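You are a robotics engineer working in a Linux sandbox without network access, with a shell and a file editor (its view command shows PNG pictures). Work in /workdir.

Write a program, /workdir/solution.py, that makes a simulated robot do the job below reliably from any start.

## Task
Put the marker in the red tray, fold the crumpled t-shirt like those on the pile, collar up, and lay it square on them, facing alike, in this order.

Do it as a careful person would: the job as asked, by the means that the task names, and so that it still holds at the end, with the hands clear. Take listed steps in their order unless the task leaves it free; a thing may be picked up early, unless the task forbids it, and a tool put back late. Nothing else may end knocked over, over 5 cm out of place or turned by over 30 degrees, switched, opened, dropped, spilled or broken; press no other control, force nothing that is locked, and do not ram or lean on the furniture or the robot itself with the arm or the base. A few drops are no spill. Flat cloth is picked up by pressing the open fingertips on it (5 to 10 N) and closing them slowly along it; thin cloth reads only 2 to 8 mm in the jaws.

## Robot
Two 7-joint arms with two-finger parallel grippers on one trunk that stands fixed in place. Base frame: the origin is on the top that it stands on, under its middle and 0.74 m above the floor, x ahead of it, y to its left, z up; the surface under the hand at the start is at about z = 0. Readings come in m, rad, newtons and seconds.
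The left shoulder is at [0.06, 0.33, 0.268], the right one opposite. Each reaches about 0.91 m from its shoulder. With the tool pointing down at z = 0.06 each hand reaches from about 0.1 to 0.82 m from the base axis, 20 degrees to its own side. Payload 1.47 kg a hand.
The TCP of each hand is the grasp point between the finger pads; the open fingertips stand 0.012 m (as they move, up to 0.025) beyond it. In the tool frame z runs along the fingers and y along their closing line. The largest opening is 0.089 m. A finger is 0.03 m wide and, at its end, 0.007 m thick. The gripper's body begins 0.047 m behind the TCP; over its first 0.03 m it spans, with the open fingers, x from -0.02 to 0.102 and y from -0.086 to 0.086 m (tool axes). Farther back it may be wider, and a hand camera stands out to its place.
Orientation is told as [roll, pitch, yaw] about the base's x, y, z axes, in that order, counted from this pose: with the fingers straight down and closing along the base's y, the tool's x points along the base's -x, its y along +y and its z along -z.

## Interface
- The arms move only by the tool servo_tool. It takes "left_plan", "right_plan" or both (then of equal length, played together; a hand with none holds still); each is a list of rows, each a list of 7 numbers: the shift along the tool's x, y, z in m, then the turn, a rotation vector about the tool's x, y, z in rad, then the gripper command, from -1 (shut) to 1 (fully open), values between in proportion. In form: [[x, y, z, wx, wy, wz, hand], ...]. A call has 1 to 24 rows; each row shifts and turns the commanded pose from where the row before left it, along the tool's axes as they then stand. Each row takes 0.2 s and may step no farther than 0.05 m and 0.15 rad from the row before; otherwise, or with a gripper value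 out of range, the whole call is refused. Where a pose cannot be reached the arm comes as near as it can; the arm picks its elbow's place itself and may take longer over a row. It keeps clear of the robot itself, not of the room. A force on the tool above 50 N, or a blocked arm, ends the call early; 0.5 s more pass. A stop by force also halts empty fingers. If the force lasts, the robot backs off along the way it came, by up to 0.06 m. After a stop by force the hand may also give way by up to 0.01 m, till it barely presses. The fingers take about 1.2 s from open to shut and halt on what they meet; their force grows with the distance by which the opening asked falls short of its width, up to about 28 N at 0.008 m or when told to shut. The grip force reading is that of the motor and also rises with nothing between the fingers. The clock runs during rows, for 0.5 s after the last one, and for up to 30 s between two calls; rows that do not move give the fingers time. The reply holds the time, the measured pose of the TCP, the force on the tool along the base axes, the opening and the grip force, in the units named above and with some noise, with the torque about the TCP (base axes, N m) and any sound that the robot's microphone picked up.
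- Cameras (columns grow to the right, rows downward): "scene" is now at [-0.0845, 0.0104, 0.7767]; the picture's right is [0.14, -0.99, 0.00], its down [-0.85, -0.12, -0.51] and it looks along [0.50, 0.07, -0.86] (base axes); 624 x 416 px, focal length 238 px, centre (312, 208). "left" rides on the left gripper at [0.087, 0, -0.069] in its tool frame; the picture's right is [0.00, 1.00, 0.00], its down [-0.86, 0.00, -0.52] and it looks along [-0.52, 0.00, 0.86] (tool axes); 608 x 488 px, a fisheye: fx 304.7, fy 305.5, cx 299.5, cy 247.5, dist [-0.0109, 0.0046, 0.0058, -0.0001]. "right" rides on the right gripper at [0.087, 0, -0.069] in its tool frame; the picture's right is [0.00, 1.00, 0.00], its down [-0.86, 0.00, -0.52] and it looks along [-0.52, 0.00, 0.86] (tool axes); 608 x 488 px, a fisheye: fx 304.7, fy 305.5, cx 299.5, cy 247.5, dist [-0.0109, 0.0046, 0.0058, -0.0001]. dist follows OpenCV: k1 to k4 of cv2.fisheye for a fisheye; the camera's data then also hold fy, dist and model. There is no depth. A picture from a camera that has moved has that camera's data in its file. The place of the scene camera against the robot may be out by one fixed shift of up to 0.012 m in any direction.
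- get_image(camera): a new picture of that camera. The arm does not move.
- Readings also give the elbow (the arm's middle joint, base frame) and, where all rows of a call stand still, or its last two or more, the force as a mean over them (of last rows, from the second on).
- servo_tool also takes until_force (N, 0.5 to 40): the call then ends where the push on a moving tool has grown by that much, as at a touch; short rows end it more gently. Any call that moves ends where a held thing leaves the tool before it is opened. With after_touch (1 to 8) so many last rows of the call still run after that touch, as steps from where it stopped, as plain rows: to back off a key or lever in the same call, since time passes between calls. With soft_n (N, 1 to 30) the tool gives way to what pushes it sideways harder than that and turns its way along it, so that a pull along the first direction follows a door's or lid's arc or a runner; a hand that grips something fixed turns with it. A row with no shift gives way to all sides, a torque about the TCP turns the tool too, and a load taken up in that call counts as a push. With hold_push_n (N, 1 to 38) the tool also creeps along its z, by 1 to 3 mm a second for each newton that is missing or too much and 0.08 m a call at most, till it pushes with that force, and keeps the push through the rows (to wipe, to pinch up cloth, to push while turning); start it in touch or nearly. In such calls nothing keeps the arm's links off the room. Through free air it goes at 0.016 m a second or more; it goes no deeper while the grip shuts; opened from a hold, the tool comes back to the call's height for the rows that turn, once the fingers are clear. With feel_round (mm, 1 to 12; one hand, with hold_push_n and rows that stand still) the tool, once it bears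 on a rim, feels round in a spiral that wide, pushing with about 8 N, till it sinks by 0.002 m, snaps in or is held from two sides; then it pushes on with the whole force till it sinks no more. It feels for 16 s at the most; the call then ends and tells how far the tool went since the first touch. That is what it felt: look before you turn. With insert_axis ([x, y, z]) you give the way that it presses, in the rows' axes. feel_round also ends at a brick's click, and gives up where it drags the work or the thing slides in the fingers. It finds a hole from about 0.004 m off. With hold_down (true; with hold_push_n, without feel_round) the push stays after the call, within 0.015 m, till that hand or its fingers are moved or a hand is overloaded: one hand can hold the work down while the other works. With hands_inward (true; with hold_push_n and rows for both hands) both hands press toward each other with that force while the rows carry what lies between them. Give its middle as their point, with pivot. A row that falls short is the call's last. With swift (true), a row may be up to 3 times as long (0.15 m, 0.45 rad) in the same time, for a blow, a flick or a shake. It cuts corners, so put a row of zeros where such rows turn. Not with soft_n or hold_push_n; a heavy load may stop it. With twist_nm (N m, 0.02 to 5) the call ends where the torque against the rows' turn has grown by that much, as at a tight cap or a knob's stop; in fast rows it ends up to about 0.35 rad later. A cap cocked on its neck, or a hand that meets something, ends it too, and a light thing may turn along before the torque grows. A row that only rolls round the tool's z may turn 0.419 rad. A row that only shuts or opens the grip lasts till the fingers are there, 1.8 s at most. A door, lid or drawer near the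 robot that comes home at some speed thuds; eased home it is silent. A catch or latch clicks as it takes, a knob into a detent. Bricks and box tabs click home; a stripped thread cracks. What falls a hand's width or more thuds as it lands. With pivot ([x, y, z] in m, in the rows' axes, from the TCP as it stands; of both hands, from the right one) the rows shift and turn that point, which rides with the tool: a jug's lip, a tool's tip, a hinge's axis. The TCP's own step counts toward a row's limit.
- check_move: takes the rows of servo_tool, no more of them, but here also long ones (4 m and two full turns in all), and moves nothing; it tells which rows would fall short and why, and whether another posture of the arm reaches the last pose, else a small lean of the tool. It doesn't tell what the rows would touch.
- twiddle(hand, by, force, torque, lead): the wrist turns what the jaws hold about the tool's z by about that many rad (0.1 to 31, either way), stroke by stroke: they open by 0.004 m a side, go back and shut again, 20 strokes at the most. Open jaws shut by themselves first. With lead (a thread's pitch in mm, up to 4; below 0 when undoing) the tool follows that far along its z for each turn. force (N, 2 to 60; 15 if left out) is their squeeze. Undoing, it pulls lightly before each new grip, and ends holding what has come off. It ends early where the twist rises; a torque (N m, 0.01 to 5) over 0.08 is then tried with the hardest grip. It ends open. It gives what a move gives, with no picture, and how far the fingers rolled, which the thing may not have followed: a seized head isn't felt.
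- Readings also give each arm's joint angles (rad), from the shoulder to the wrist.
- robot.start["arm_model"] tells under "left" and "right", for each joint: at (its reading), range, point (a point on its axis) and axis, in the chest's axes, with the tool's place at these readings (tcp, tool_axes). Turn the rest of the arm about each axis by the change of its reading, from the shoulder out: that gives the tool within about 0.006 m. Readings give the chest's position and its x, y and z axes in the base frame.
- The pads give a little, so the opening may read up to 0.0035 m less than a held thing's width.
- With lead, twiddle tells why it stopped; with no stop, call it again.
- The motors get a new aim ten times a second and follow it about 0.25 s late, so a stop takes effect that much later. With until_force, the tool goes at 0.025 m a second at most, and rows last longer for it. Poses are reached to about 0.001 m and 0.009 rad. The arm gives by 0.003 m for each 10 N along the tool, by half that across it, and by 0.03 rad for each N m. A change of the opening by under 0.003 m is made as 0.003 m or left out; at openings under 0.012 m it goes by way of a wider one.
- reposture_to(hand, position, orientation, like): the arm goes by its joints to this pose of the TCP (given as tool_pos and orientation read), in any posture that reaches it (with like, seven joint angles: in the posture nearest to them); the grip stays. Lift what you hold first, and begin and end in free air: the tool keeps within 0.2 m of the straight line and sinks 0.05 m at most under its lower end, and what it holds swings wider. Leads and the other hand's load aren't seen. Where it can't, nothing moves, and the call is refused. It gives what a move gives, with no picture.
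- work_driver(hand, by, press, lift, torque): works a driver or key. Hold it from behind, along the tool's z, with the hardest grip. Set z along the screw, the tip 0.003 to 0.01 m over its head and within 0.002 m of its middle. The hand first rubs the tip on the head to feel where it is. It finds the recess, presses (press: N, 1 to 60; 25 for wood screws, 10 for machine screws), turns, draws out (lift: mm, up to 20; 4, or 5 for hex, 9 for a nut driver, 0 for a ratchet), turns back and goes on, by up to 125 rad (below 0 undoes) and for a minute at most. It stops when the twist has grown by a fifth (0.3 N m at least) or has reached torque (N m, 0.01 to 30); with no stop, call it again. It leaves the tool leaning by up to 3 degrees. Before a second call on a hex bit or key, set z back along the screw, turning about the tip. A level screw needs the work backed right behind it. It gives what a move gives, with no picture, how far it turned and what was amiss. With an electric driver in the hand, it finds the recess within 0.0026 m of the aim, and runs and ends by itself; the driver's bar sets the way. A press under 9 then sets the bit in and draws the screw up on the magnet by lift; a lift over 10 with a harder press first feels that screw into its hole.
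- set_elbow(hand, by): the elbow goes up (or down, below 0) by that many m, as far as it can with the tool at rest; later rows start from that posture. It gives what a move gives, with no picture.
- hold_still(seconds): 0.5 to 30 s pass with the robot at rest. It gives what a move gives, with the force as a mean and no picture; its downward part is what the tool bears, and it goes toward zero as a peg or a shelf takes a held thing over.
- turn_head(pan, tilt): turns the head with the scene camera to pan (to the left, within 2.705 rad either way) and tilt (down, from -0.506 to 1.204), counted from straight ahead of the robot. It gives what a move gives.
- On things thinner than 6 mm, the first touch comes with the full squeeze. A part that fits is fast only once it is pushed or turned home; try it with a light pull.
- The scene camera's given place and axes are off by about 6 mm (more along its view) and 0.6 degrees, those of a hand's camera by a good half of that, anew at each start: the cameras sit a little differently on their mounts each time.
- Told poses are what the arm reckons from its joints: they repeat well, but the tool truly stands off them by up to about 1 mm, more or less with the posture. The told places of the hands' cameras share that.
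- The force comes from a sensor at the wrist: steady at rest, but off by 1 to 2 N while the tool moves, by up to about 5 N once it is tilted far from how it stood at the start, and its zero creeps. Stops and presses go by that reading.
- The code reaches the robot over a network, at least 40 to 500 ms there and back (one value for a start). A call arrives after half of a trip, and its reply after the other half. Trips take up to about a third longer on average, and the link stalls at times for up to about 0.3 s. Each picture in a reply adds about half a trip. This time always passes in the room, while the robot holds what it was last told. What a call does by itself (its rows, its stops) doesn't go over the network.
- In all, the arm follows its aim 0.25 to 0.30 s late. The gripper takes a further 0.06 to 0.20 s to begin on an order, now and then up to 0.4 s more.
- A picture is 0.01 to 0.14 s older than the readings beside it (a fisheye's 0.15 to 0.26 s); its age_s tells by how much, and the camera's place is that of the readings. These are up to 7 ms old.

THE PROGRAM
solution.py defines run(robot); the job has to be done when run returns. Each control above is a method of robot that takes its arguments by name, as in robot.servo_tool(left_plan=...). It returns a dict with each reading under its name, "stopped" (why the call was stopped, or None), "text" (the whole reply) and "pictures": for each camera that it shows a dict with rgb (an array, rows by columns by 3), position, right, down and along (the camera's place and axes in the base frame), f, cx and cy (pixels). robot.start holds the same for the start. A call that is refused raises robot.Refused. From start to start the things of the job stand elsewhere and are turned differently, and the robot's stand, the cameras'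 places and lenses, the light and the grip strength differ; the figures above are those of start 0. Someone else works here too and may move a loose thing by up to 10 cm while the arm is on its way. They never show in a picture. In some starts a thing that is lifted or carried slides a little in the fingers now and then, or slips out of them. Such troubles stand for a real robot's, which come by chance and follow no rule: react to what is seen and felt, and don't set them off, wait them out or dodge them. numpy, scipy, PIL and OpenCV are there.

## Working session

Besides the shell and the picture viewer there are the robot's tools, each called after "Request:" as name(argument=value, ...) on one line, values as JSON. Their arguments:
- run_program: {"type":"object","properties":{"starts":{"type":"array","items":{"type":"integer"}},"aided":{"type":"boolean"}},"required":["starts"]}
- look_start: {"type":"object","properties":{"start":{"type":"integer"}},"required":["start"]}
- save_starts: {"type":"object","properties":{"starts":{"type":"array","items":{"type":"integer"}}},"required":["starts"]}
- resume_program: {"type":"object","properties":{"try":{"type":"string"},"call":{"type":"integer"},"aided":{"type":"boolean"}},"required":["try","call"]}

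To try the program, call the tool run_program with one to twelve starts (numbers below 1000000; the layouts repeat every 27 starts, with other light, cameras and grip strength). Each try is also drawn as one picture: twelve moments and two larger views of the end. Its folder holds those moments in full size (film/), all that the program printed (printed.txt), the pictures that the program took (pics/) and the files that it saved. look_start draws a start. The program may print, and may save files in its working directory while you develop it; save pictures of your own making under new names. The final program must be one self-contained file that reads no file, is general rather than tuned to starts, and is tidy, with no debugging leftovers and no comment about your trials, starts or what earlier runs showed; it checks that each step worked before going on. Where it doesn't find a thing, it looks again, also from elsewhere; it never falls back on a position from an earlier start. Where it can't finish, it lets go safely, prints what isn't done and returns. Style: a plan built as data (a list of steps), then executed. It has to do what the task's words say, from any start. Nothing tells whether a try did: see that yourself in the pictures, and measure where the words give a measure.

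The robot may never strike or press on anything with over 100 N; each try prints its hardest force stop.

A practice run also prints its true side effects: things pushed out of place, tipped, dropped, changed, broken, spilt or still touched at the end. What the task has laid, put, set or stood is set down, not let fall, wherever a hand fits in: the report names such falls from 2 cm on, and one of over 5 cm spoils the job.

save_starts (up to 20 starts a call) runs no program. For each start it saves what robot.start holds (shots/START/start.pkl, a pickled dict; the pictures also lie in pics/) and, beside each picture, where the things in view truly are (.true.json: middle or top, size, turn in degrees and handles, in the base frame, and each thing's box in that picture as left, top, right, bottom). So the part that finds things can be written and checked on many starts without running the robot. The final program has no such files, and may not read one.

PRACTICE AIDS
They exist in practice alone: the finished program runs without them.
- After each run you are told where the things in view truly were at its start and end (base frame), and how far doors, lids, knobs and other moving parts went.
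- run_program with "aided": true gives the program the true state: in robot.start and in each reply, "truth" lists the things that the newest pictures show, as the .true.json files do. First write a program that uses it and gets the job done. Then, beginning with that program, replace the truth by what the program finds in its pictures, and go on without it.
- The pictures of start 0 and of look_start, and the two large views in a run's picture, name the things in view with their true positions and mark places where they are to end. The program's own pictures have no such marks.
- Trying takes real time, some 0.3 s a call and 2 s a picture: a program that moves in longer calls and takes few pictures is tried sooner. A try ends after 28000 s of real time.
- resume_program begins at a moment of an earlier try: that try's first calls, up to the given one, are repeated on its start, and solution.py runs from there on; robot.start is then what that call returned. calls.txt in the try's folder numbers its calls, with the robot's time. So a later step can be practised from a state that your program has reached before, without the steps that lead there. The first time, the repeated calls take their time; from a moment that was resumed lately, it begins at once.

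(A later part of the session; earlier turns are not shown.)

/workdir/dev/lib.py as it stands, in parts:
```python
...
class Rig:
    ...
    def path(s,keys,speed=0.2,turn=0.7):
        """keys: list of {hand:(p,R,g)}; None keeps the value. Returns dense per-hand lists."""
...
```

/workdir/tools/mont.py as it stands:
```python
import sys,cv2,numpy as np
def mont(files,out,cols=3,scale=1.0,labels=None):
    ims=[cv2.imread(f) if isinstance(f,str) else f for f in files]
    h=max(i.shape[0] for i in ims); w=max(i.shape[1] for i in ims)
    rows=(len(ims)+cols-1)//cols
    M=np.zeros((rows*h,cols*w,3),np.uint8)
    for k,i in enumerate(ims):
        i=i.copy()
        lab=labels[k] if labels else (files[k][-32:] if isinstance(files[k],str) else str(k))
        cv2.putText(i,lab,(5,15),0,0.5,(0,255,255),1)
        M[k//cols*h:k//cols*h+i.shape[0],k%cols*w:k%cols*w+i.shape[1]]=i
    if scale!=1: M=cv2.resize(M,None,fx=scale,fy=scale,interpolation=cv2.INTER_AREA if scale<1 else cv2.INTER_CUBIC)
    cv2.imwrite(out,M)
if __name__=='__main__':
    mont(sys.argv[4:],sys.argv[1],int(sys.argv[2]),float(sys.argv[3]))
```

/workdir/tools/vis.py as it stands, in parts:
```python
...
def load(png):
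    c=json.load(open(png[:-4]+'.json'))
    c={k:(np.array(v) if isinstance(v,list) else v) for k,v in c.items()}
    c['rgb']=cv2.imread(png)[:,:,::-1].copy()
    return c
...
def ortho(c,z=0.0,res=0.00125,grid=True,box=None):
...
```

```bash
cd /workdir && sed -n 300,530p src/d_job.py
```

```text
        hands = self.hands
        tips = {hand: hands.tip(hand)[:2] for hand in HANDS}
        span, heading = np.linalg.norm(tips["left"] - tips["right"]), heading_of(tips["left"] - tips["right"])
        yaws = {hand: hands.state[hand][3] - heading for hand in HANDS}

        def held(place, z, heading):
            return {hand: At(place + side * span / 2 * unit(heading), z, yaws[hand] + heading)
                    for hand, side in (("left", 1), ("right", -1))}

        hands.move(held((tips["left"] + tips["right"]) / 2 + (0.04, 0), 0.2, heading),
                   held((self.edge + 0.02, 0.12), 0.56, 80))
        self.check_hold("left", "right")
        dbg_picture(self, "scene")
        hands.move(held((self.edge + 0.03, 0.10), 0.42, 75), held((0.33, 0.11), 0.28, 70),
                   held((self.edge - 0.31, 0.14), 0.30, 68))
        dbg_picture(self, "scene")
        hands.move({"left": At((0.28, 0.31), 0.05), "right": At(z=0.2)})
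        hands.move({"left": At(grip=0.06)})
        hands.move({"left": At(z=0.16)}, {"left": At((self.edge - 0.09, 0.12), 0.25, 180, PINCH)})
        self.check_hold("right")

    def take_hem(self):
        hands = self.hands
        seen = Silhouette([hands.picture("left")], self.edge, self.pile)
        dbg_picture(self, "scene")
        tip, heading = corner_grip(blobs(seen.cloth, 0.01)[0], unit(-22), 0.0)
        corner, match = seen.fit(along_polyline(HEM_CORNER, 0.005), Box(tip, heading + 45), 0.025, 24)
        dbg("hem corner", tip, heading, corner.middle, corner.heading, match)
        if match < 0.8:
            raise Trouble("no corner of the hem lies flat")
        self.pinch({"left": (corner.at(-0.02, 0.022), corner.heading + 180, corner.heading + 135)}, 0.025)

    def tension(self):
        """How hard the cloth between the hands pulls."""
        line = unit(heading_of(self.hands.tip("left") - self.hands.tip("right")))
        forces = self.hands.reading["right_contact_force"], self.hands.reading["left_contact_force"]
        return np.subtract(*forces)[:2] @ line / 2

    def spread(self):
        """Hang the shirt out beyond the table's edge and draw it back over the edge, which smooths it."""
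        hands = self.hands
        span = 0.56
        right = max(self.collar_place(), self.tray.y_range()[1] + 0.03) + 0.105
        out = self.edge + 0.12

        def curtain(x, z, aside=0.0, slack=0.0):
            return {"left": At((x, right - aside + span - slack), z, 270), "right": At((x, right - aside), z, 270)}

        hands.move({"left": At(hands.tip("left")[:2] + (0.03, 0.08), 0.2), "right": At((0.32, right - 0.10), 0.30)},
                   curtain(0.52, 0.53, 0.10, 0.01))
        self.check_hold("left", "right")
        hands.move(curtain(out + 0.03, 0.53, 0.06), curtain(out, 0.40, 0.015))
        dbg("tension", self.tension())
        span += np.clip((1.3 - self.tension()) / STRETCH, -0.025, 0.015)
        for hand in HANDS:
            hands.raise_elbow(hand)
        dbg_picture(self, "scene")
        left = right + span
        hands.move({"left": At((self.edge + 0.06, left), 0.075), "right": At((self.edge + 0.06, right), 0.055)},
                   {"left": At((0.38, left), 0.075), "right": At((0.30, right + 0.005), 0.055)})
        (left_x, left_z), (right_x, right_z) = ([np.interp(self.edge, TABLE_DEPTHS, values)
                                                 for values in CURTAIN_ENDS[hand]] for hand in HANDS)
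        hands.move({"left": At((left_x, left), left_z), "right": At((right_x, right + 0.003), right_z)})
        hands.move({"left": At((max(left_x, 0.205), left - 0.004), 0.135), "right": At((0.14, right + 0.007), 0.165)})
        self.check_hold("left", "right")
        self.shirt = Box.between((0.255, right - 0.105), (np.interp(self.edge, TABLE_DEPTHS, HEM_PLACES), left))

    def flap_path(self, side, stations, grips, folds, arc):
        """Waypoints that carry a side's flap over its fold line; `arc` holds shares of the way and of the height."""
        waypoints = []
        for share, lift in arc:
            waypoint = {}
            for hand in HANDS:
                end = 2 * folds[hand] - grips[hand] + FOLD_ALLOWANCE
                place = self.shirt.at(stations[hand], side * (grips[hand] + share * (end - grips[hand])))
                height = FOLD_FLOORS[hand] * min(1, 0.5 + share) + lift * (grips[hand] - folds[hand])
                waypoint[hand] = At(place, height)
            waypoints.append(waypoint)
        return waypoints

    def fold_near_side(self):
        hands = self.hands
        seen = Silhouette([hands.picture("right")], self.edge, self.pile)
        collar, match = seen.fit(along_polyline(FAR_HALF[:6]), self.shirt, 0.06, 4)
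        self.shirt = Box.between(collar.middle, self.shirt.at(SHIRT_LENGTH, 0))
        dbg("near side", self.shirt.middle, self.shirt.heading, match)
        if match < 0.6:
            raise Trouble("the shirt's shoulder does not lie flat")
        stations = {hand: self.shirt.local(hands.tip(hand)[:2])[0] for hand in HANDS}
        grips = {hand: CURTAIN_GRIPS[hand][1] for hand in HANDS}
        folds = {hand: STRIP_WIDTH / 2 for hand in HANDS}
        arc = ((0.65, 0.65), (0.93, 0.5), (1.05, 0.27), (1.0, 0.0))
        hands.move(*self.flap_path(1, stations, grips, folds, arc), speed=0.12)
        self.check_hold("left", "right")
        dbg_picture(self, "right")
        self.let_go({"left": -SWEEP * self.shirt.across})

    # ---- the far side

    def room(self, frame, station):
        """How far out from a frame's axis, on its far side, the fingers still stand on the table."""
        return (self.edge - 0.03 - frame.at(station, 0)[0]) / -frame.across[0]

    def look_at_far_side(self):
        seen = self.silhouette()
        collar, match = seen.fit(along_polyline(NECKLINE), self.shirt, 0.04, 6)
        shirt = Box.between(collar.middle, (self.seam_frame(seen) or self.shirt).at(SHIRT_LENGTH, 0))
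        stations = np.arange(0.06, 0.62, 0.015)
        near = straight_line(stations, seen.border(shirt, stations, 1))
        dbg("far side", shirt.middle, shirt.heading, match, near and near([0.1, 0.65]))
        if match < 0.7 or near is None:
            raise Trouble("the shirt does not lie flat")
        self.shirt = shirt
        self.folds = {hand: min(STRIP_WIDTH - near(FAR_GRIPS[hand][0]), WIDEST_FOLDS[hand]) for hand in HANDS}
        self.far_parts = {hand: shirt for hand in HANDS}

    def seam_frame(self, seen):
        """Where the shirt would lie, going by the hem end of its far seam alone; None if that is not seen."""
        ends = seen.border(self.shirt, np.arange(0.55, 0.65, 0.01), -1)
        if np.isfinite(ends).sum() < 4:
            return None
        dbg("seam", np.round(ends, 3))
        return Box(self.shirt.at(0, HALF_HEM - np.nanmedian(ends)), self.shirt.heading)

    def haul_in(self):
        """Where the far side hangs over the edge, a pleat along its fold line brings it on to the table."""
        hands, shirt = self.hands, self.shirt
        short = {hand: grip - self.room(shirt, station) for hand, (station, grip) in FAR_GRIPS.items()}
        dbg("short", short)
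        if all(short[hand] < MAY_OVERHANG[hand] for hand in HANDS):
            return
        self.pinch({hand: (shirt.at(station, -min(grip, self.room(shirt, station) + 0.008)), shirt.heading + 90,
                           shirt.heading + 90) for hand, (station, grip) in HAUL_GRIPS.items()}, 0.02)
        spots = {hand: hands.tip(hand)[:2] for hand in HANDS}
        hauls = {hand: max(2 * (-shirt.local(spots[hand])[1] - self.folds[hand]) - 0.015, 0.05) for hand in HANDS}
        hands.move(*[{hand: At(spots[hand] + share * hauls[hand] * shirt.across,
                               FOLD_FLOORS[hand] / 2 + lift * hauls[hand]) for hand in HANDS}
                     for share, lift in ((0.2, 0.3), (0.6, 0.4), (1.0, 0.1))], speed=0.10)
        self.check_hold("left", "right")
        self.let_go()
        seen = self.silhouette(0.006)
        self.far_parts = {hand: Box(shirt.at(0, hauls[hand] + 0.01), shirt.heading) for hand in HANDS}
        self.far_parts["left"] = self.seam_frame(seen) or self.far_parts["left"]
        self.folds = {hand: fold + PLEAT_ALLOWANCE for hand, fold in self.folds.items()}
        dbg("hauled", hauls, spots)

    def fold_far_side(self):
        hands, parts = self.hands, self.far_parts
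        spots = {}
        for hand, (station, grip) in FAR_GRIPS.items():
            part = parts[hand]
            along_edge = [part.at(at, -min(grip, self.room(part, at))) for at in station - np.arange(0, 0.16, 0.01)]
            spots[hand] = self.off_step(along_edge), part.heading + CAMERA_OUTWARD[hand], part.heading + 90
        self.pinch(spots, 0.045)
        held = {hand: parts[hand].local(hands.tip(hand)[:2]) for hand in HANDS}
        stations, grips = {hand: held[hand][0] for hand in HANDS}, {hand: -held[hand][1] for hand in HANDS}
        arc = ((0.12, 0.36), (0.4, 0.64), (0.7, 0.48), (1.0, 0.0))
        hands.move(*self.flap_path(-1, stations, grips, self.folds, arc), speed=0.14)
        self.check_hold("left", "right")
        self.let_go({"left": SWEEP * self.shirt.across})

    # ---- in half

    def lift_shoulders(self):
        """Pinch the side flaps at the shoulders, so that the sleeves hang inward and the collar stays straight."""
        hands = self.hands
        seen = self.silhouette(0.008)
        strip = seen.band(self.shirt, np.arange(0.06, 0.62, 0.015))
        if strip is None:
            raise Trouble("the folded sides are not seen")
        spots = {}
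        for hand, side in SIDES.items():
            fold = np.median(seen.border(strip, [0.06, 0.07, 0.08], -side))
            corner = 0.15 - seen.end(Box(strip.at(0.15, 0), strip.heading), [-side * (fold - 0.012)], -1)[0]
            spots[hand] = strip.at(corner + SHOULDER_GRIP[0], -side * (fold - SHOULDER_GRIP[1]))
        dbg("strip", strip.middle, strip.heading, strip.width, spots)
        if not np.isfinite(list(spots.values())).all():
            raise Trouble("the shoulders are not seen")
        self.pinch({hand: (spots[hand], strip.heading + 90, strip.heading) for hand in HANDS}, 0.035)
        middle = self.note_span(strip.heading)
        self.span, self.lip = max(self.span, SHOULDER_SPAN), strip.local(middle)[0]
        aloft = np.array([min(0.38, self.edge - 0.16), max(-0.14, self.tray.y_range()[1] + 0.03)])
        heading = heading_of(strip.at(SHIRT_LENGTH, 0) * (1, 0) + (0.0, 0.25) - aloft)
        hands.move(self.shoulders(middle + (0.015, 0.025), 0.07, strip.heading),
                   self.shoulders((0.4 * middle[0] + 0.6 * aloft[0], aloft[1]), 0.22, (strip.heading + heading) / 2),
                   self.shoulders(aloft, 0.39, heading), speed=0.18)
        self.check_hold("left", "right")

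    def note_span(self, heading):
        """Keep in mind how the hands hold the shoulders; gives the place midway between them."""
        left, right = (self.hands.tip(hand)[:2] for hand in HANDS)
        self.span = np.linalg.norm(left - right) + 0.004
        self.skew = nearest_turn(heading_of(right - left) - heading - 90, 0)
        return (left + right) / 2

    def shoulders(self, place, z, heading):
        frame = Box(place, heading + self.skew)
        return {hand: At(frame.at(0, -side * self.span / 2), z, heading + 90) for hand, side in SIDES.items()}

    def fold_in_half(self):
        hands = self.hands
        dbg_picture(self, "scene")
        seen = self.silhouette(0.008)
        held = (hands.tip("left")[:2] + hands.tip("right")[:2]) / 2
        lying = blobs(morph(seen.cloth & (GRID[..., 1] > held[1] + 0.16), cv2.MORPH_OPEN, 0.02), 0.02)
        if not lying:
            raise Trouble("the lower half is not seen")
        rough = Box.between(held, GRID[lying[0]].mean(axis=0))
        reach = np.percentile(rough.local(GRID[lying[0]])[:, 0], 97)
        lower = seen.band(Box(rough.at(reach - 0.05, 0), rough.heading), np.arange(-0.07, 0.02, 0.008))
        if lower is None or abs(lower.width - STRIP_WIDTH) > 0.06:
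            raise Trouble("the lower half does not lie flat")
        axis = Box(lower.middle, heading_of(lower.middle - held))
        ends = seen.end(axis, np.arange(-0.09, 0.091, 0.01), 1)
        if not np.isfinite(ends).any():
            raise Trouble("the hem is not seen")
        self.hem = Box(axis.at(np.nanmedian(ends), 0), axis.heading, width=lower.width)
        dbg("hem", self.hem.middle, self.hem.heading, self.hem.width, lower.heading, self.lip)
        goal = Box(self.hem.at(HEM_TO_COLLAR - self.lip - 0.022, 0), self.hem.heading)
        self.skew = np.clip(lower.heading - axis.heading, -8, 8)
        over = self.stroke(goal, (-0.29, 0.30), (-0.11, 0.18), (-0.022, 0.085))
        self.span += SHOULDER_STRETCH
        hands.move(*over, *self.stroke(goal, (0.0, 0.028)), speed=0.16)
        self.check_hold("left", "right")
        hands.move({hand: At(grip=0.03) for hand in HANDS})
        hands.move(*self.stroke(goal, (0.037, 0.026), (0.06, 0.05), (0.065, 0.075)), speed=0.12)
        dbg_picture(self, "right")
        hands.move(*self.stroke(goal, (0.02, 0.12)), OVERVIEW)
        hands.straighten_elbows()

    def stroke(self, frame, *path):
```

```bash
cd /workdir && python3 tools/fin3.py 055_start463 055_start467
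```

```text
055_start463 skims 0 pile 0.340 x 0.280, stack 0.348 x 0.274 heading 0.0 print [ 0.051 -0.002] 1.5
055_start467 skims 1 pile 0.346 x 0.280, stack 0.342 x 0.282 heading 2.2 print [0.055 0.053] 6.5
```

View /workdir/v/m1.png

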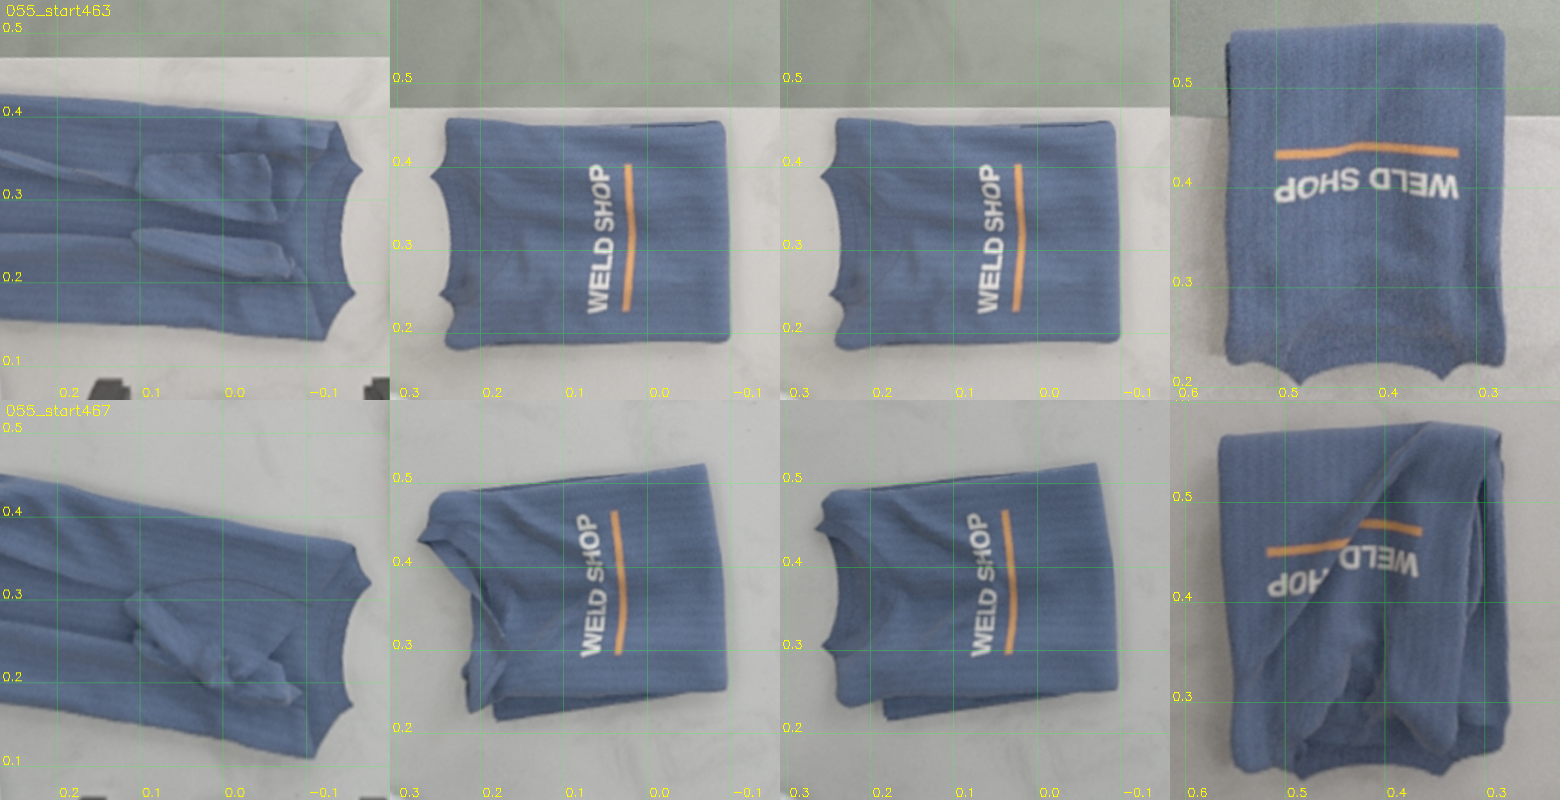

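```bash
cd /workdir && sed -n 78,112p runs/055_start467/calls.txt | cut -c1-260; ls runs/055_start467; cat runs/055_start467/printed.txt
```

```text
78 161.7 s get_image
79 165.9 s servo_tool
80 168.7 s servo_tool
81 171.4 s servo_tool
82 171.5 s get_image
83 171.6 s get_image
84 173.0 s servo_tool
85 173.1 s get_image
86 175.8 s reposture_to
87 178.2 s servo_tool
88 180.6 s servo_tool
89 183.6 s servo_tool
90 185.5 s servo_tool
91 188.5 s servo_tool
92 188.5 s get_image
93 188.8 s get_image
94 188.9 s get_image
95 190.4 s servo_tool
96 194.2 s servo_tool
97 196.3 s servo_tool
98 198.5 s servo_tool
99 200.1 s servo_tool
100 206.4 s servo_tool
101 207.8 s servo_tool
102 208.9 s servo_tool
103 211.1 s servo_tool
104 213.3 s servo_tool
105 218.9 s servo_tool
106 222.4 s servo_tool
107 222.4 s get_image
108 227.8 s servo_tool
109 231.7 s servo_tool
110 234.3 s servo_tool
111 235.9 s servo_tool
112 239.6 s servo_tool
calls.txt
film
film.png
pics
printed.txt
solution.py
Could not see that it lies square: the shirt does not lie square on the pile.
Not done: see that it lies square.
```

```bash
cd /workdir && python3 - <<'E'
import sys; sys.path.insert(0,'tools')
from vis import *
def br(i): return np.clip(255*(i/255.)**0.6,0,255).astype(np.uint8)
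r='runs/055_start467/pics/'
ims=[]
for f in ('092_left','093_right','100_right','118_left','119_right','135_scene'):
    p=load(r+f+'.png')
    if 'scene' in f:
        im=p['rgb']; ims.append(cv2.resize(br(im),(780,520)))
    elif f=='092_left':
        ims.append(cv2.resize(br(ortho(p,0.008,res=0.001,box=[0.1,0.62,-0.2,0.58])),(780,520)))
    else:
        ims.append(cv2.resize(br(ortho(p,0.012,res=0.001,box=[0.1,0.62,-0.2,0.58])),(780,520)))
mont(ims,'v/m1.png',2,1,labels=['92','93','100','118','119','135'])
E
```

```text
(no output)
```

View /workdir/v/m1.png

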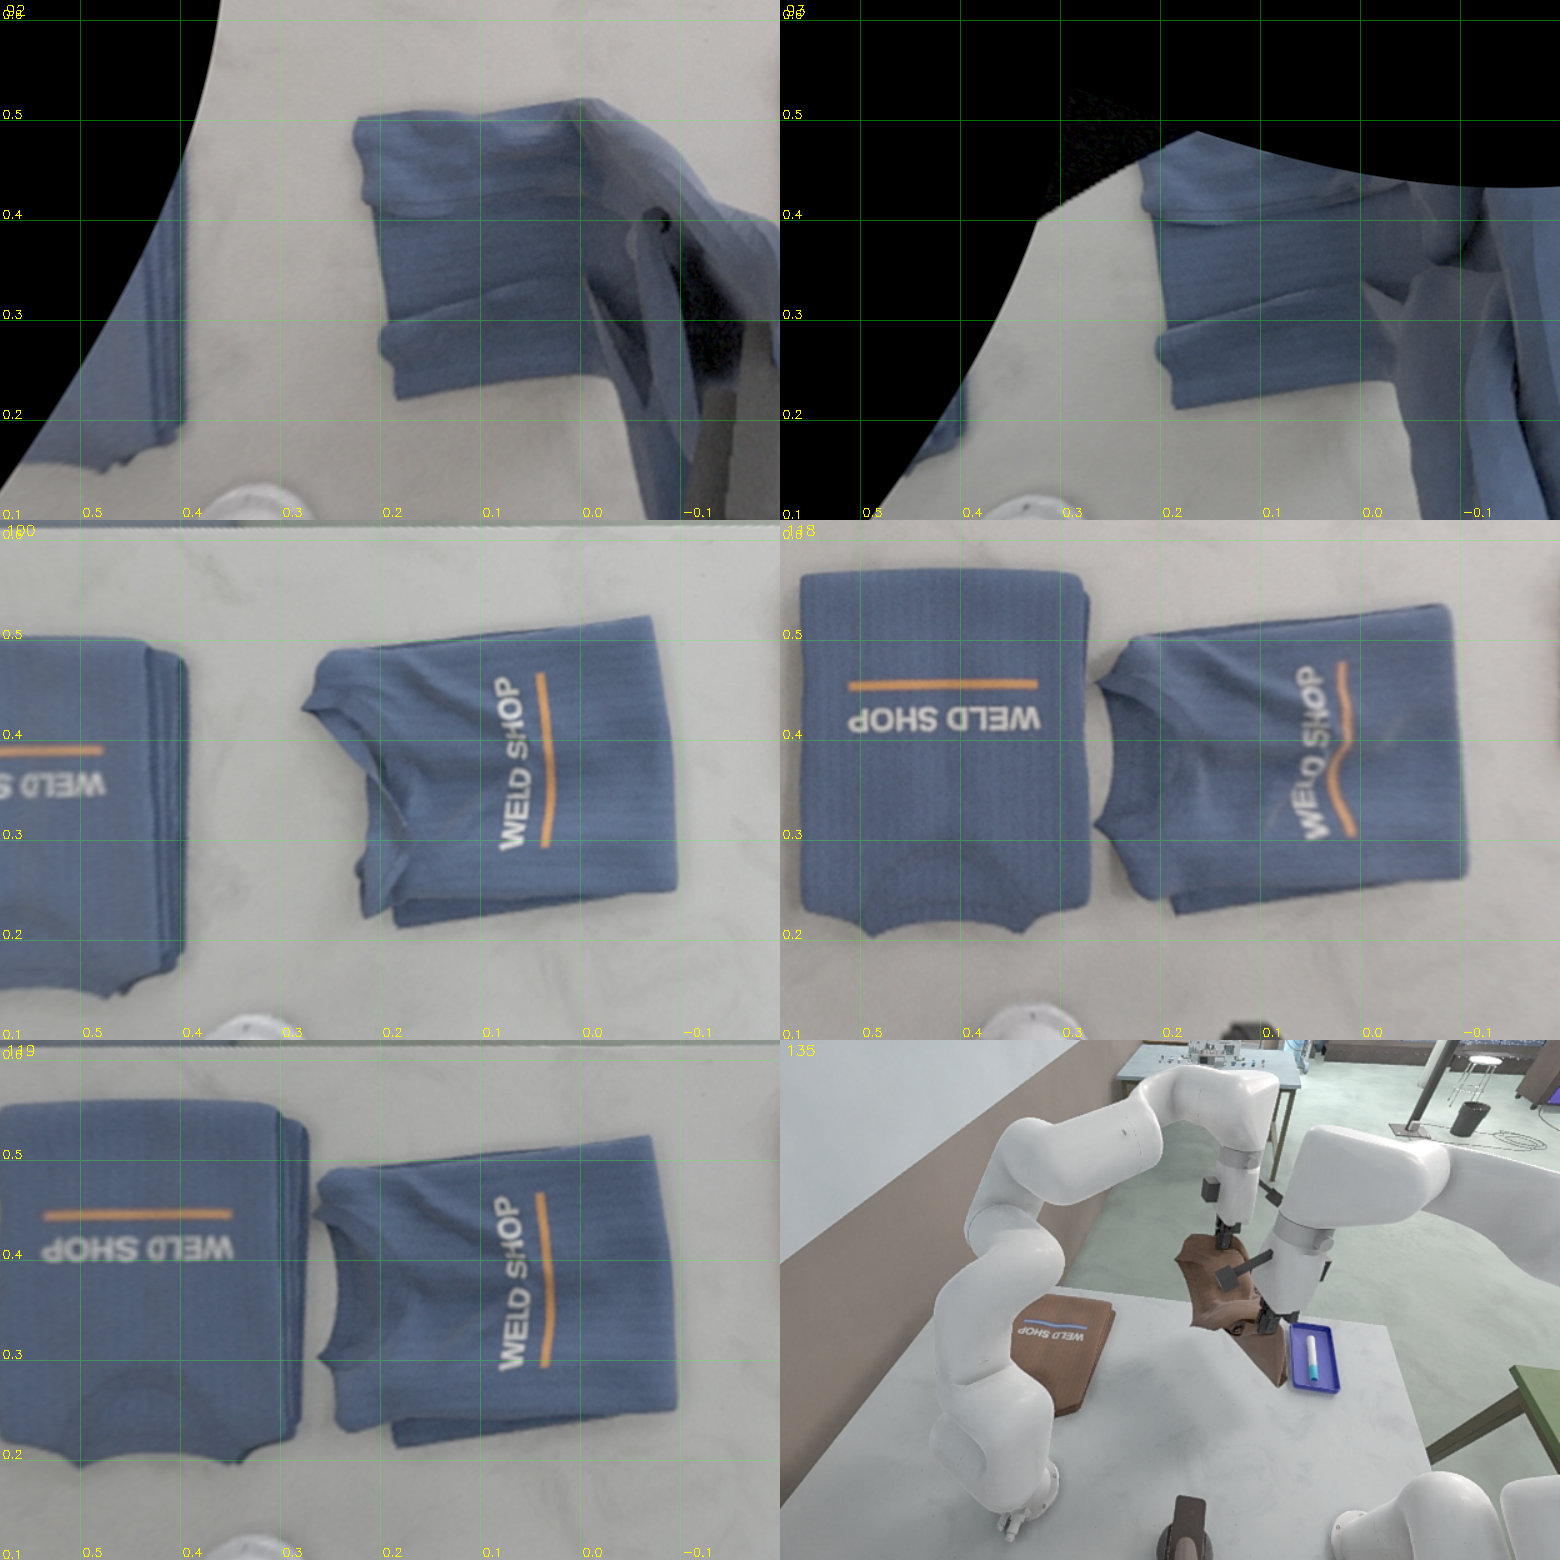

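```bash
cd /workdir && cat src/c_move.py; cat tools/build.py; ls runs/055_start467/film; cat dev/x_init.py dev/x_half.py
```

```text
# ---------------------------------------------------------------- moving

HANDS = ("left", "right")
SHOULDERS = {"left": np.array([0.06, 0.33, 0.268]), "right": np.array([0.06, -0.33, 0.268])}
FINGERS_DOWN = np.diag([-1.0, 1.0, -1.0])
UPPER_ARM, FOREARM, ELBOW_BACK = 0.298, 0.351, 0.24
FINGERTIP, FINGER_WIDTH = 0.025, 0.03
WIDE_OPEN = 0.089
ROW_TIME, ROW_TURN, MOST_ROWS = 0.2, 0.135, 24
JOINT_SENSES = {"left": -1, "right": 1}


class At:
    """An aim for one hand's fingertips. What is left out stays as it is.

    The fingers close across `yaw`, and the camera sits opposite to it. `lean` is the (x, y) angle by
    which they point away from straight down; left out, it is the least that the arm needs."""

    def __init__(self, place=None, z=None, yaw=None, grip=None, lean=None):
        self.place, self.z, self.yaw, self.grip, self.lean = place, z, yaw, grip, lean


def needed_lean(hand, tip, wish=(0.0, 0.0)):
    """The lean nearest to `wish` that keeps the wrist within reach and the elbow off the wall behind the robot."""
    offset = tip - SHOULDERS[hand]
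    distance = np.hypot(*offset[:2])
    outward = offset[:2] / distance
    sideways = wish - (wish @ outward) * outward
    for lean in sorted(range(-70, 81), key=lambda lean: abs(lean - wish @ outward)):
        sin, cos = math.sin(math.radians(lean)), math.cos(math.radians(lean))
        out, up = distance - 0.272 * sin - 0.076 * cos, offset[2] + 0.272 * cos - 0.076 * sin
        wrist = math.hypot(out, up)
        if 0.17 <= wrist <= 0.615:
            spread = math.acos((UPPER_ARM ** 2 + wrist ** 2 - FOREARM ** 2) / (2 * UPPER_ARM * wrist))
            if math.atan2(out, up) - spread > -ELBOW_BACK:
                return sideways + lean * outward
    return sideways + 65 * outward


def tool_pose(state):
    """TCP and axes for a hand's state: fingertip x, y, z, yaw, lean x, lean y, opening."""
    axes = (Rotation.from_rotvec(np.radians([state[5], -state[4], 0.0]))
            * Rotation.from_euler("z", state[3], degrees=True)).as_matrix() @ FINGERS_DOWN
    return state[:3] - FINGERTIP * axes[:, 2], axes


class Hands:
    """Both arms, moved through aims in the base frame."""

    def __init__(self, robot):
        self.robot, self.reading = robot, robot.start
        self.state = {}
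        for hand in HANDS:
            opening = self.opening(hand)
            self.state[hand] = self.measured(hand, 180.0, opening if opening > 0.025 else 0.0)

    def opening(self, hand):
        return self.reading[hand + "_gripper_width"]

    def holds(self, hand):
        return self.state[hand][6] == 0 and self.opening(hand) > 0.0012

    def tip(self, hand):
        return self.state[hand][:3].copy()

    def measured(self, hand, yaw_near, opening):
        turn = Rotation.from_euler("xyz", self.reading[hand + "_orientation"])
        fingers = turn.apply([0.0, 0.0, -1.0])
        lean = math.degrees(math.acos(np.clip(-fingers[2], -1, 1))) * unit(heading_of(fingers))
        upright = Rotation.from_rotvec(np.radians([-lean[1], lean[0], 0.0])) * turn
        yaw = nearest_turn(heading_of(upright.apply([1.0, 0.0, 0.0])), yaw_near)
        return np.array([*(self.reading[hand + "_tool_pos"] + FINGERTIP * fingers), yaw, *lean, opening])

    def note(self, reply):
        """Take in a reply. A hand that was stopped or fell short goes on from where it is."""
        self.reading = {**self.reading, **reply}
        for hand, state in self.state.items():
            now = self.measured(hand, state[3], state[6])
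            astray = np.linalg.norm(now[:3] - state[:3]) > 0.015 or np.abs(now - state)[3:6].max() > 6
            if reply["stopped"] or astray:
                self.state[hand] = now
        return reply["stopped"]

    @staticmethod
    def aimed(hand, state, aim):
        state = state.copy()
        for index, value in ((slice(0, 2), aim.place), (2, aim.z), (3, aim.yaw), (6, aim.grip)):
            if value is not None:
                state[index] = value
        if aim.lean is not None:
            state[4:6] = aim.lean
        elif aim.place is not None:
            state[4:6] = needed_lean(hand, state[:3])
        return state

    @staticmethod
    def steps(start, end, speed):
        """The states, a row apart, that lead from one state of the hands to another."""
        count = 1
        for hand in end:
            change = end[hand] - start[hand]
            turn = math.radians(math.hypot(change[3], np.linalg.norm(change[4:6])))
            count = max(count, np.linalg.norm(change[:3]) / (speed * ROW_TIME), turn / ROW_TURN)
        count = math.ceil(count - 1e-6)
        return [{hand: start[hand] + (end[hand] - start[hand]) * i / count for hand in end}
                for i in range(1, count + 1)]

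    def rows(self, hand, states):
        position, axes = tool_pose(self.state[hand])
        rows = []
        for state in states:
            next_position, next_axes = tool_pose(state[hand])
            turn = Rotation.from_matrix(axes.T @ next_axes).as_rotvec()
            grip = np.clip(2 * state[hand][6] / WIDE_OPEN - 1, -1, 1)
            rows.append([float(v) for v in (*axes.T @ (next_position - position), *turn, grip)])
            position, axes = next_position, next_axes
        return rows

    def move(self, *waypoints, speed=0.22, until_force=None):
        """Pass through waypoints, each a dict of hand -> At. With `until_force`, tells whether it touched."""
        hands = [hand for hand in HANDS if any(hand in waypoint for waypoint in waypoints)]
        path = [{hand: self.state[hand] for hand in hands}]
        for waypoint in waypoints:
            goal = {hand: self.aimed(hand, path[-1][hand], waypoint.get(hand, At())) for hand in hands}
            path += self.steps(path[-1], goal, speed)
        path = path[1:]
        guard = {"until_force": until_force} if until_force else {}
        blocks = 0
        for _ in range(12):
            path = self.steps(self.state, path[0], speed) + path[1:]
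            count = math.ceil(len(path) / math.ceil(len(path) / MOST_ROWS))
            part, path = path[:count], path[count:]
            plans = {hand + "_plan": self.rows(hand, part) for hand in hands}
            self.state.update(part[-1])
            stopped = self.note(self.robot.servo_tool(**plans, **guard))
            if stopped and "near the other arm" in stopped and blocks < 2:
                # An arm that swings its elbow out of the other's way may lag; it goes on from where it is.
                misses = [sum(np.linalg.norm(state[hand][:3] - self.tip(hand)) for hand in hands) for state in part]
                path, blocks = part[np.argmin(misses):] + path, blocks + 1
            elif stopped and not until_force:
                raise Trouble(f"a move was stopped: {stopped}")
            elif stopped or not path:
                return bool(stopped)
        raise Trouble("an arm cannot follow its path")

    def reposture(self, hand, aim):
        """Go by the joints to the posture with the elbow straight up and the wrist free to turn either way."""
        state = self.aimed(hand, self.state[hand], aim)
        position, axes = tool_pose(state)
        angles = Rotation.from_matrix(axes @ FINGERS_DOWN).as_euler("xyz")
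        bearing = heading_of(state[:3] - SHOULDERS[hand])
        swing, twist = JOINT_SENSES[hand] * np.radians([bearing, bearing + 180 - state[3]])
        reply = self.robot.reposture_to(hand=hand, position=position.tolist(), orientation=angles.tolist(),
                                        like=[float(swing), -0.4, 0.0, 1.9, 0.0, 1.5, float(twist)])
        self.state[hand] = state
        self.note(reply)

    def straighten_elbows(self):
        """Elbows drift sideways as the arms work, and then toward the wall; set them straight again."""
        for hand in HANDS:
            if abs(self.reading[hand + "_joint angles"][2]) > 0.3:
                self.reposture(hand, At())

    def raise_elbow(self, hand):
        self.note(self.robot.set_elbow(hand=hand, by=0.05))

    def touch(self, hand, lowest, force):
        """Lower a hand till it presses with `force`, and give the height of its fingertips there."""
        if not self.move({hand: At(z=lowest)}, speed=0.1, until_force=force):
            raise Trouble(f"the {hand} hand felt nothing beneath it")
        return self.tip(hand)[2]

    def picture(self, camera):
        """A picture taken after the camera has come to rest."""
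        return self.robot.get_image(camera=camera)["pictures"][camera]
# usage: build.py [final | try call[:statecall] [step] ...] [extra.py]  -> solution.py
import sys,re,glob
src=''.join(open(f).read() for f in sorted(glob.glob('src/*.py')))
a=sys.argv[1:]; extra=[x for x in a if x.endswith('.py')]; a=[x for x in a if not x.endswith('.py')]
if a==['final']:
    out=re.sub(r'(?m)^ *dbg.*\n','',src); out=re.sub(r'\n{4,}','\n\n\n',out)
else:
    tail='\nSTATE=None\nFIRST_CALL=0\nFIRST_STEP="get_ready"\nRESUMES=[]\n'
    while a:
        run,call=a[:2]; a=a[2:]; call,_,sc=call.partition(':'); sc=sc or call
        L=open('runs/%s/log.txt'%run).readlines()
        _,n,name,st=[l for l in L if l.startswith('STATE %s '%sc)][-1].split(' ',3)
        if a and not a[0][0].isdigit(): name=a.pop(0)
        t=re.search(r' t=([0-9.]+)',[l for l in L if l.startswith('[%s] '%call)][0]).group(1)
        tail+='STATE=%s\nFIRST_CALL=%s\nFIRST_STEP="%s"\nRESUMES.append((%s,STATE,FIRST_CALL,FIRST_STEP))\n'%(st.strip(),call,name,t)
    out=src+open('dev/hook.py').read()+tail+''.join(open(e).read() for e in extra)
open('solution.py','w').write(out)
compile(out,'s','exec')
00_0s.png
01_17s.png
02_36s.png
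03_55s.png
04_78s.png
05_97s.png
06_121s.png
07_147s.png
08_176s.png
09_208s.png
10_234s.png
11_264s.png

FIRST_STEP="fold_in_half"; FIRST_CALL=75
_init=Job.__init__
def init(self, robot):
    _init(self, robot)
    self.edge=0.57; self.pile=Box((0.286,0.592),0.0,0.343,0.279); self.tray=Box((0.36,-0.30),170,0.2,0.11)
    self.note_span(self.hands.state["left"][3]-90); self.span=SHOULDER_SPAN; self.lip=0.064
Job.__init__=init
TIDY_UP=[]

FIRST_STEP="fold_in_half"; FIRST_CALL=75
_init=Job.__init__
def init(self, robot):
    _init(self, robot)
    self.edge=EDGE; self.pile=Box(PILE,0.0,0.343,0.279); self.tray=Box((0.36,-0.33),170,0.2,0.11)
    self.note_span(self.hands.state["left"][3]-90); self.span=SHOULDER_SPAN; self.lip=0.064
    dbg("init", self.skew, self.hands.opening("left"), self.hands.opening("right"))
Job.__init__=init
def fold_in_half(self):
    hands = self.hands
    seen = self.silhouette(0.008)
    held = (hands.tip("left")[:2] + hands.tip("right")[:2]) / 2
    lying = blobs(morph(seen.cloth & (GRID[..., 1] > held[1] + 0.16), cv2.MORPH_OPEN, 0.02), 0.02)
    rough = Box.between(held, GRID[lying[0]].mean(axis=0))
    reach = np.percentile(rough.local(GRID[lying[0]])[:, 0], 97)
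    lower = seen.band(Box(rough.at(reach - 0.05, 0), rough.heading), np.arange(-0.07, 0.02, 0.008))
    axis = Box(lower.middle, heading_of(lower.middle - held))
    ends = seen.end(axis, np.arange(-0.09, 0.091, 0.01), 1)
    self.hem = Box(axis.at(np.nanmedian(ends), 0), axis.heading, width=lower.width)
    dbg("hem", self.hem.middle, self.hem.heading, self.hem.width, lower.heading, self.lip)
    goal = Box(self.hem.at(0.064 - self.lip - 0.022, 0), self.hem.heading)
    release(self, goal)
    hands.move(*self.stroke(goal, (0.02, 0.12)), OVERVIEW)
    hands.straighten_elbows()
def both(self):
    for c in ("left","right"): dbg_picture(self, c)
def turn_out_collar(self):
    hands = self.hands
    for height in SKIMS:
        if self.collar_reach > LEAST_COLLAR_REACH:
            return
        bar = Box(self.packet.at(-self.from_print.middle[0], 0), self.packet.heading + 180)
        self.span, self.skew = SKIM_SPAN, 0.0
        hands.move({hand: At(grip=0.015) for hand in HANDS}, *self.stroke(bar, (0.09, 0.10), (0.09, 0.055)))
        hands.move(*self.stroke(bar, (0.09, height), (0.22, height), (0.235, 0.07)), speed=0.09)
        hands.move(*self.stroke(bar, (0.18, 0.12)), OVERVIEW)
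        hands.straighten_elbows()
        self.measure_packet()
SKIMS=(0.040,0.032)
PLAN=[s._replace(action=globals().get(s.action.__name__,s.action),retry_from=None) for s in PLAN]
TIDY_UP=[]
PLAN=PLAN[:[s.action.__name__ for s in PLAN].index("fetch_pile")]
EDGE=0.57; PILE=(0.286,0.592)
```

View /workdir/runs/055_start467/film.png

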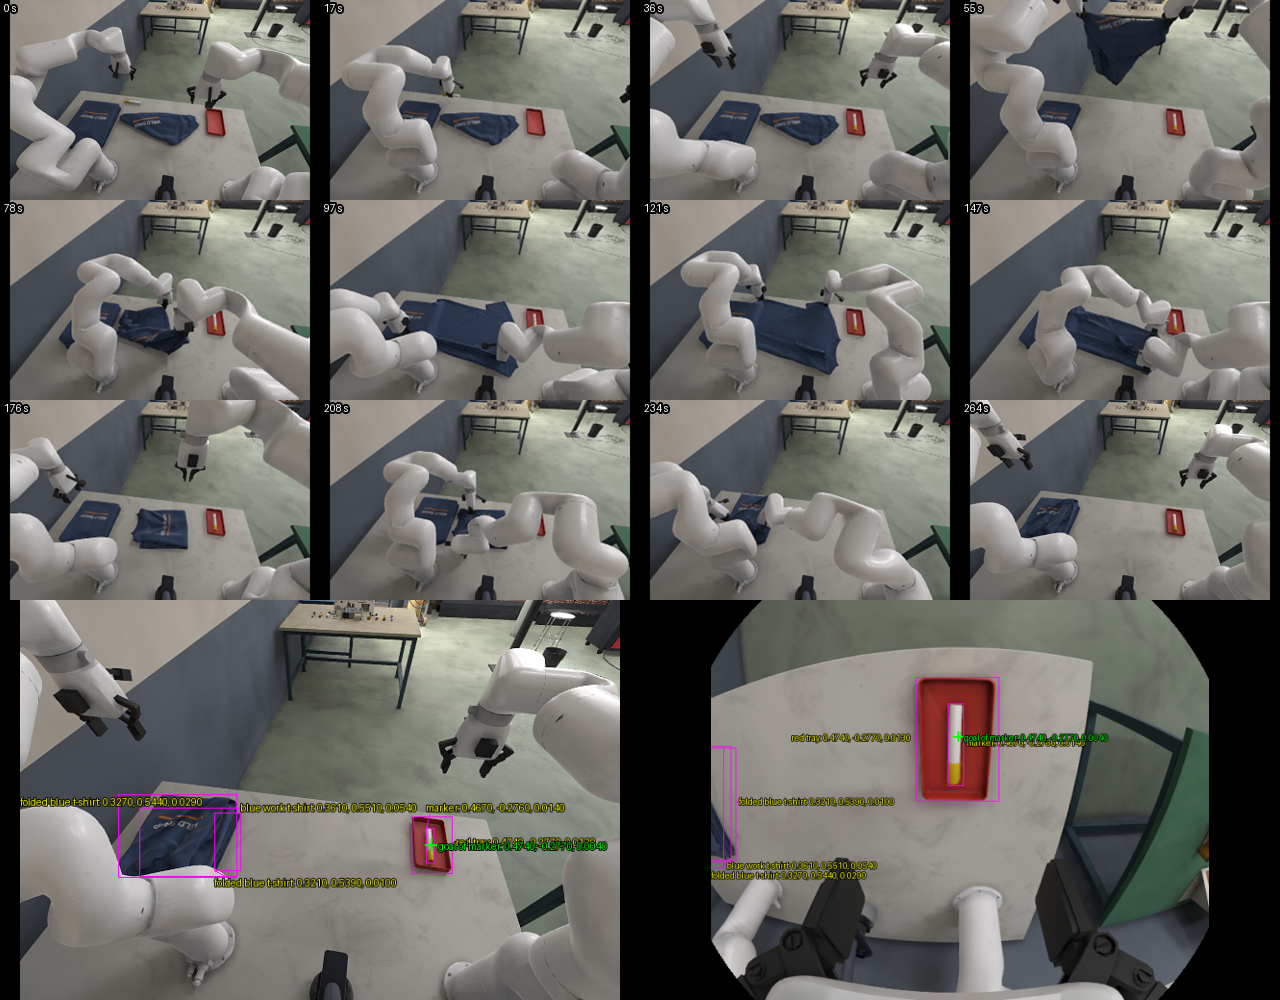

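```bash
cd /workdir && sed -n '/^class Silhouette/,/^def /p' src/b_see.py; cat dev/hook.py; ls runs | tail -40
```

```text
class Silhouette:
    """The cloth seen in several pictures, and those parts of its border that lie against the bare table."""

    def __init__(self, pictures, edge, pile, height=0.004):
        views = [View(picture, height) for picture in pictures]
        nearness = [view.seen / np.linalg.norm(GRID - view.picture["position"][:2], axis=-1).clip(0.01)
                    for view in views]
        best = np.argmax(nearness, axis=0)
        self.cloth = np.choose(best, [view.cloth(edge) for view in views])
        self.known = np.any([view.seen for view in views], axis=0) & (GRID[..., 0] < edge - 0.004) & ~MAST
        if pile is not None:
            self.known &= ~pile.covers(GRID, 0.025)
        self.cloth &= self.known
        bare = self.known & ~self.cloth
        self.depth = CELL * (ndimage.distance_transform_edt(~bare) - ndimage.distance_transform_edt(~self.cloth))

    def fit(self, model, guess, reach=0.1, turn=12):
        """Where an outline given in a Box's own axes lies near that Box, and the share of it that matches."""
        def placed(pose):
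            return Box(pose[:2], pose[2]).at(model[:, :1], model[:, 1:])

        def misses(pose):
            points = placed(pose)
            return sample(self.depth, points) * sample(self.known, points)

        worth = self.known * (np.exp(-(self.depth / 0.008) ** 2) - 0.35)
        shifts = np.mgrid[-reach:reach:0.007, -reach:reach:0.007].reshape(2, -1).T
        best = -np.inf
        for heading in guess.heading + np.arange(-turn, turn + 1, 2.0):
            scores = sample(worth, placed([*guess.middle, heading]) + shifts[:, None]).sum(axis=1)
            if scores.max() > best:
                best, pose = scores.max(), np.array([*guess.middle + shifts[scores.argmax()], heading])
        play = np.array([0.01, 0.01, 2.5])
        pose = optimize.least_squares(misses, pose, loss="soft_l1", f_scale=0.003, x_scale=play,
                                      bounds=(pose - play, pose + play)).x
        visible = sample(self.known, placed(pose)) > 0.9
        match = np.mean(np.abs(misses(pose))[visible] < 0.012) if visible.sum() >= 20 else 0.0
        return Box(pose[:2], pose[2]), match

    def border(self, frame, stations, side):
        """How far from the frame's axis the cloth ends on one side, at each station; NaN where it is not seen."""
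        steps = np.arange(0, 0.45, CELL / 2)
        found = []
        for station in stations:
            ray = frame.at(station, side * steps[:, None])
            well_clear = (sample(self.depth, ray) < -0.01) & (sample(self.known, ray) > 0.99)
            on_cloth = np.flatnonzero(((sample(self.cloth, ray) > 0.5) & (np.cumsum(well_clear) == 0))[:-5])
            ends_in_view = len(on_cloth) and sample(self.known, ray[[on_cloth[-1] + 4]])[0] > 0.99
            found.append(steps[on_cloth[-1] + 1] if ends_in_view else np.nan)
        return np.array(found)

    def band(self, frame, stations, width=None):
        """The frame moved on to the middle line of a band of cloth, with the band's width there; None if its
        sides are not seen. With `width`, one side is enough."""
        left, right = (straight_line(stations, self.border(frame, stations, side)) for side in (1, -1))
        if width and (left is None) != (right is None):
            left, right = (width - right, right) if left is None else (left, width - left)
        if left is None or right is None:
            return None
        axis = (left - right) / 2
        heading = frame.heading + math.degrees(math.atan(axis(1) - axis(0)))
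        return Box(frame.at(0, axis(0)), heading, width=left(0) + right(0))

    def end(self, frame, offsets, way):
        """How far the cloth reaches along a frame (way 1) or against it (-1), at each offset from its axis."""
        return self.border(Box(frame.middle, frame.heading - 90), -np.asarray(offsets), way)


def straight_line(stations, values):


# ======== development hooks
import time, json, pickle, base64, traceback, builtins
np.set_printoptions(precision=4, suppress=True, linewidth=200)
def log(*a):
    with open('log.txt', 'a') as f: builtins.print(*a, file=f)
def print(*a):
    log('PRINT', *a); builtins.print(*a)
class Spy:
    def __init__(s, robot):
        s.r = robot; s.start = robot.start; s.Refused = robot.Refused; s.n = FIRST_CALL; s.t0 = time.time()
    def __getattr__(s, name):
        f = getattr(s.r, name)
        def call(**kw):
            r = f(**kw); s.n += 1
            if name == 'get_image':
                c = r['pictures'][kw['camera']]; tag = 'c%03d_%s' % (s.n, kw['camera'])
                cv2.imwrite(tag + '.png', c['rgb'][:, :, ::-1])
                json.dump({k: (v.tolist() if hasattr(v, 'tolist') else v) for k, v in c.items() if k != 'rgb'}, open(tag + '.json', 'w'))
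                log('[%d] pic' % s.n, tag, c.get('age_s'))
                for t in r.get('truth', []) or []:
                    if isinstance(t, dict) and 'own_corners' in t: log('      TRUTH', {k: v for k, v in t.items() if k in ('own_corners', 'corners', 'neck', 'top_z')})
            elif 'left_tool_pos' in r:
                log('[%d] %s rows=%s t=%.1f real=%.0f %s' % (s.n, name, len(kw.get('left_plan') or kw.get('right_plan') or []), r['clock'], time.time() - s.t0, (r['stopped'] or '')[:150]))
                for h in HANDS:
                    if h + '_plan' in kw or kw.get('hand') == h:
                        log('     ', h[0], r[h + '_tool_pos'], np.round(np.degrees(r[h + '_orientation'])).tolist(), 'F', r[h + '_contact_force'], 'w', r[h + '_gripper_width'], 'q', np.round(r[h + '_joint angles'], 2).tolist(), 'E', r[h + '_elbow'][0] if h + '_elbow' in r else '')
            return r
        return call
_note = Hands.note
def note(self, reply):
    before = dict(self.state); out = _note(self, reply)
    for h in HANDS:
        if before[h] is not self.state[h] and not reply['stopped']: log('   SHORT', h, before[h], self.state[h], reply['text'][:300].replace('\n', ' | '))
    return out
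Hands.note = note
def plain(v):
    if isinstance(v, Box): return ('Box', v.middle.tolist(), float(v.heading), float(v.length), float(v.width))
    if isinstance(v, np.ndarray): return ('np', v.tolist()) if v.size < 100 else None
    if isinstance(v, dict): return {k: plain(x) for k, x in v.items()}
    if isinstance(v, (np.floating, np.integer, np.bool_)): return float(v)
    return v if isinstance(v, (int, float, str, type(None))) else None
def unplain(v):
    if isinstance(v, tuple): return Box(*v[1:]) if v[0] == 'Box' else np.array(v[1])
    if isinstance(v, dict): return {k: unplain(x) for k, x in v.items()}
    return v
def dbg(*a): log('PRINT', *a)
def dbg_picture(job, camera): job.hands.picture(camera)
def dbg_state(job, name):
    log('STATE', job.hands.robot.n, name, repr((plain({k: v for k, v in vars(job).items() if k != 'hands'}), plain(job.hands.state))))
def dbg_restore(job, steps):
    if steps is not PLAN: return 0
    if STATE:
        vars(job).update(unplain(STATE[0])); job.hands.state = unplain(STATE[1])
    return ([s.action.__name__ for s in PLAN] + [FIRST_STEP]).index(FIRST_STEP)
_run = run
def run(robot):
    global STATE, FIRST_CALL, FIRST_STEP
    if RESUMES: _, STATE, FIRST_CALL, FIRST_STEP = min(RESUMES, key=lambda r: abs(r[0] - robot.start['clock']))
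    try: _run(Spy(robot))
    except Exception: print(traceback.format_exc()[-900:])
027_start223
027_start224
028_start224
029_start224
030_start224
031_start247
031_start250
032_start224
033_start224
034_start224
035_start224
036_start224
037_start224
038_start224
039_start271
039_start275
040_start280
040_start283
041_start298
041_start301
042_start298
043_start298
044_start298
045_start298
046_start298
047_start302
047_start303
048_start305
048_start307
049_start405
049_start419
050_start411
050_start414
051_start414
052_start414
053_start414
054_start438
054_start443
055_start463
055_start467
```

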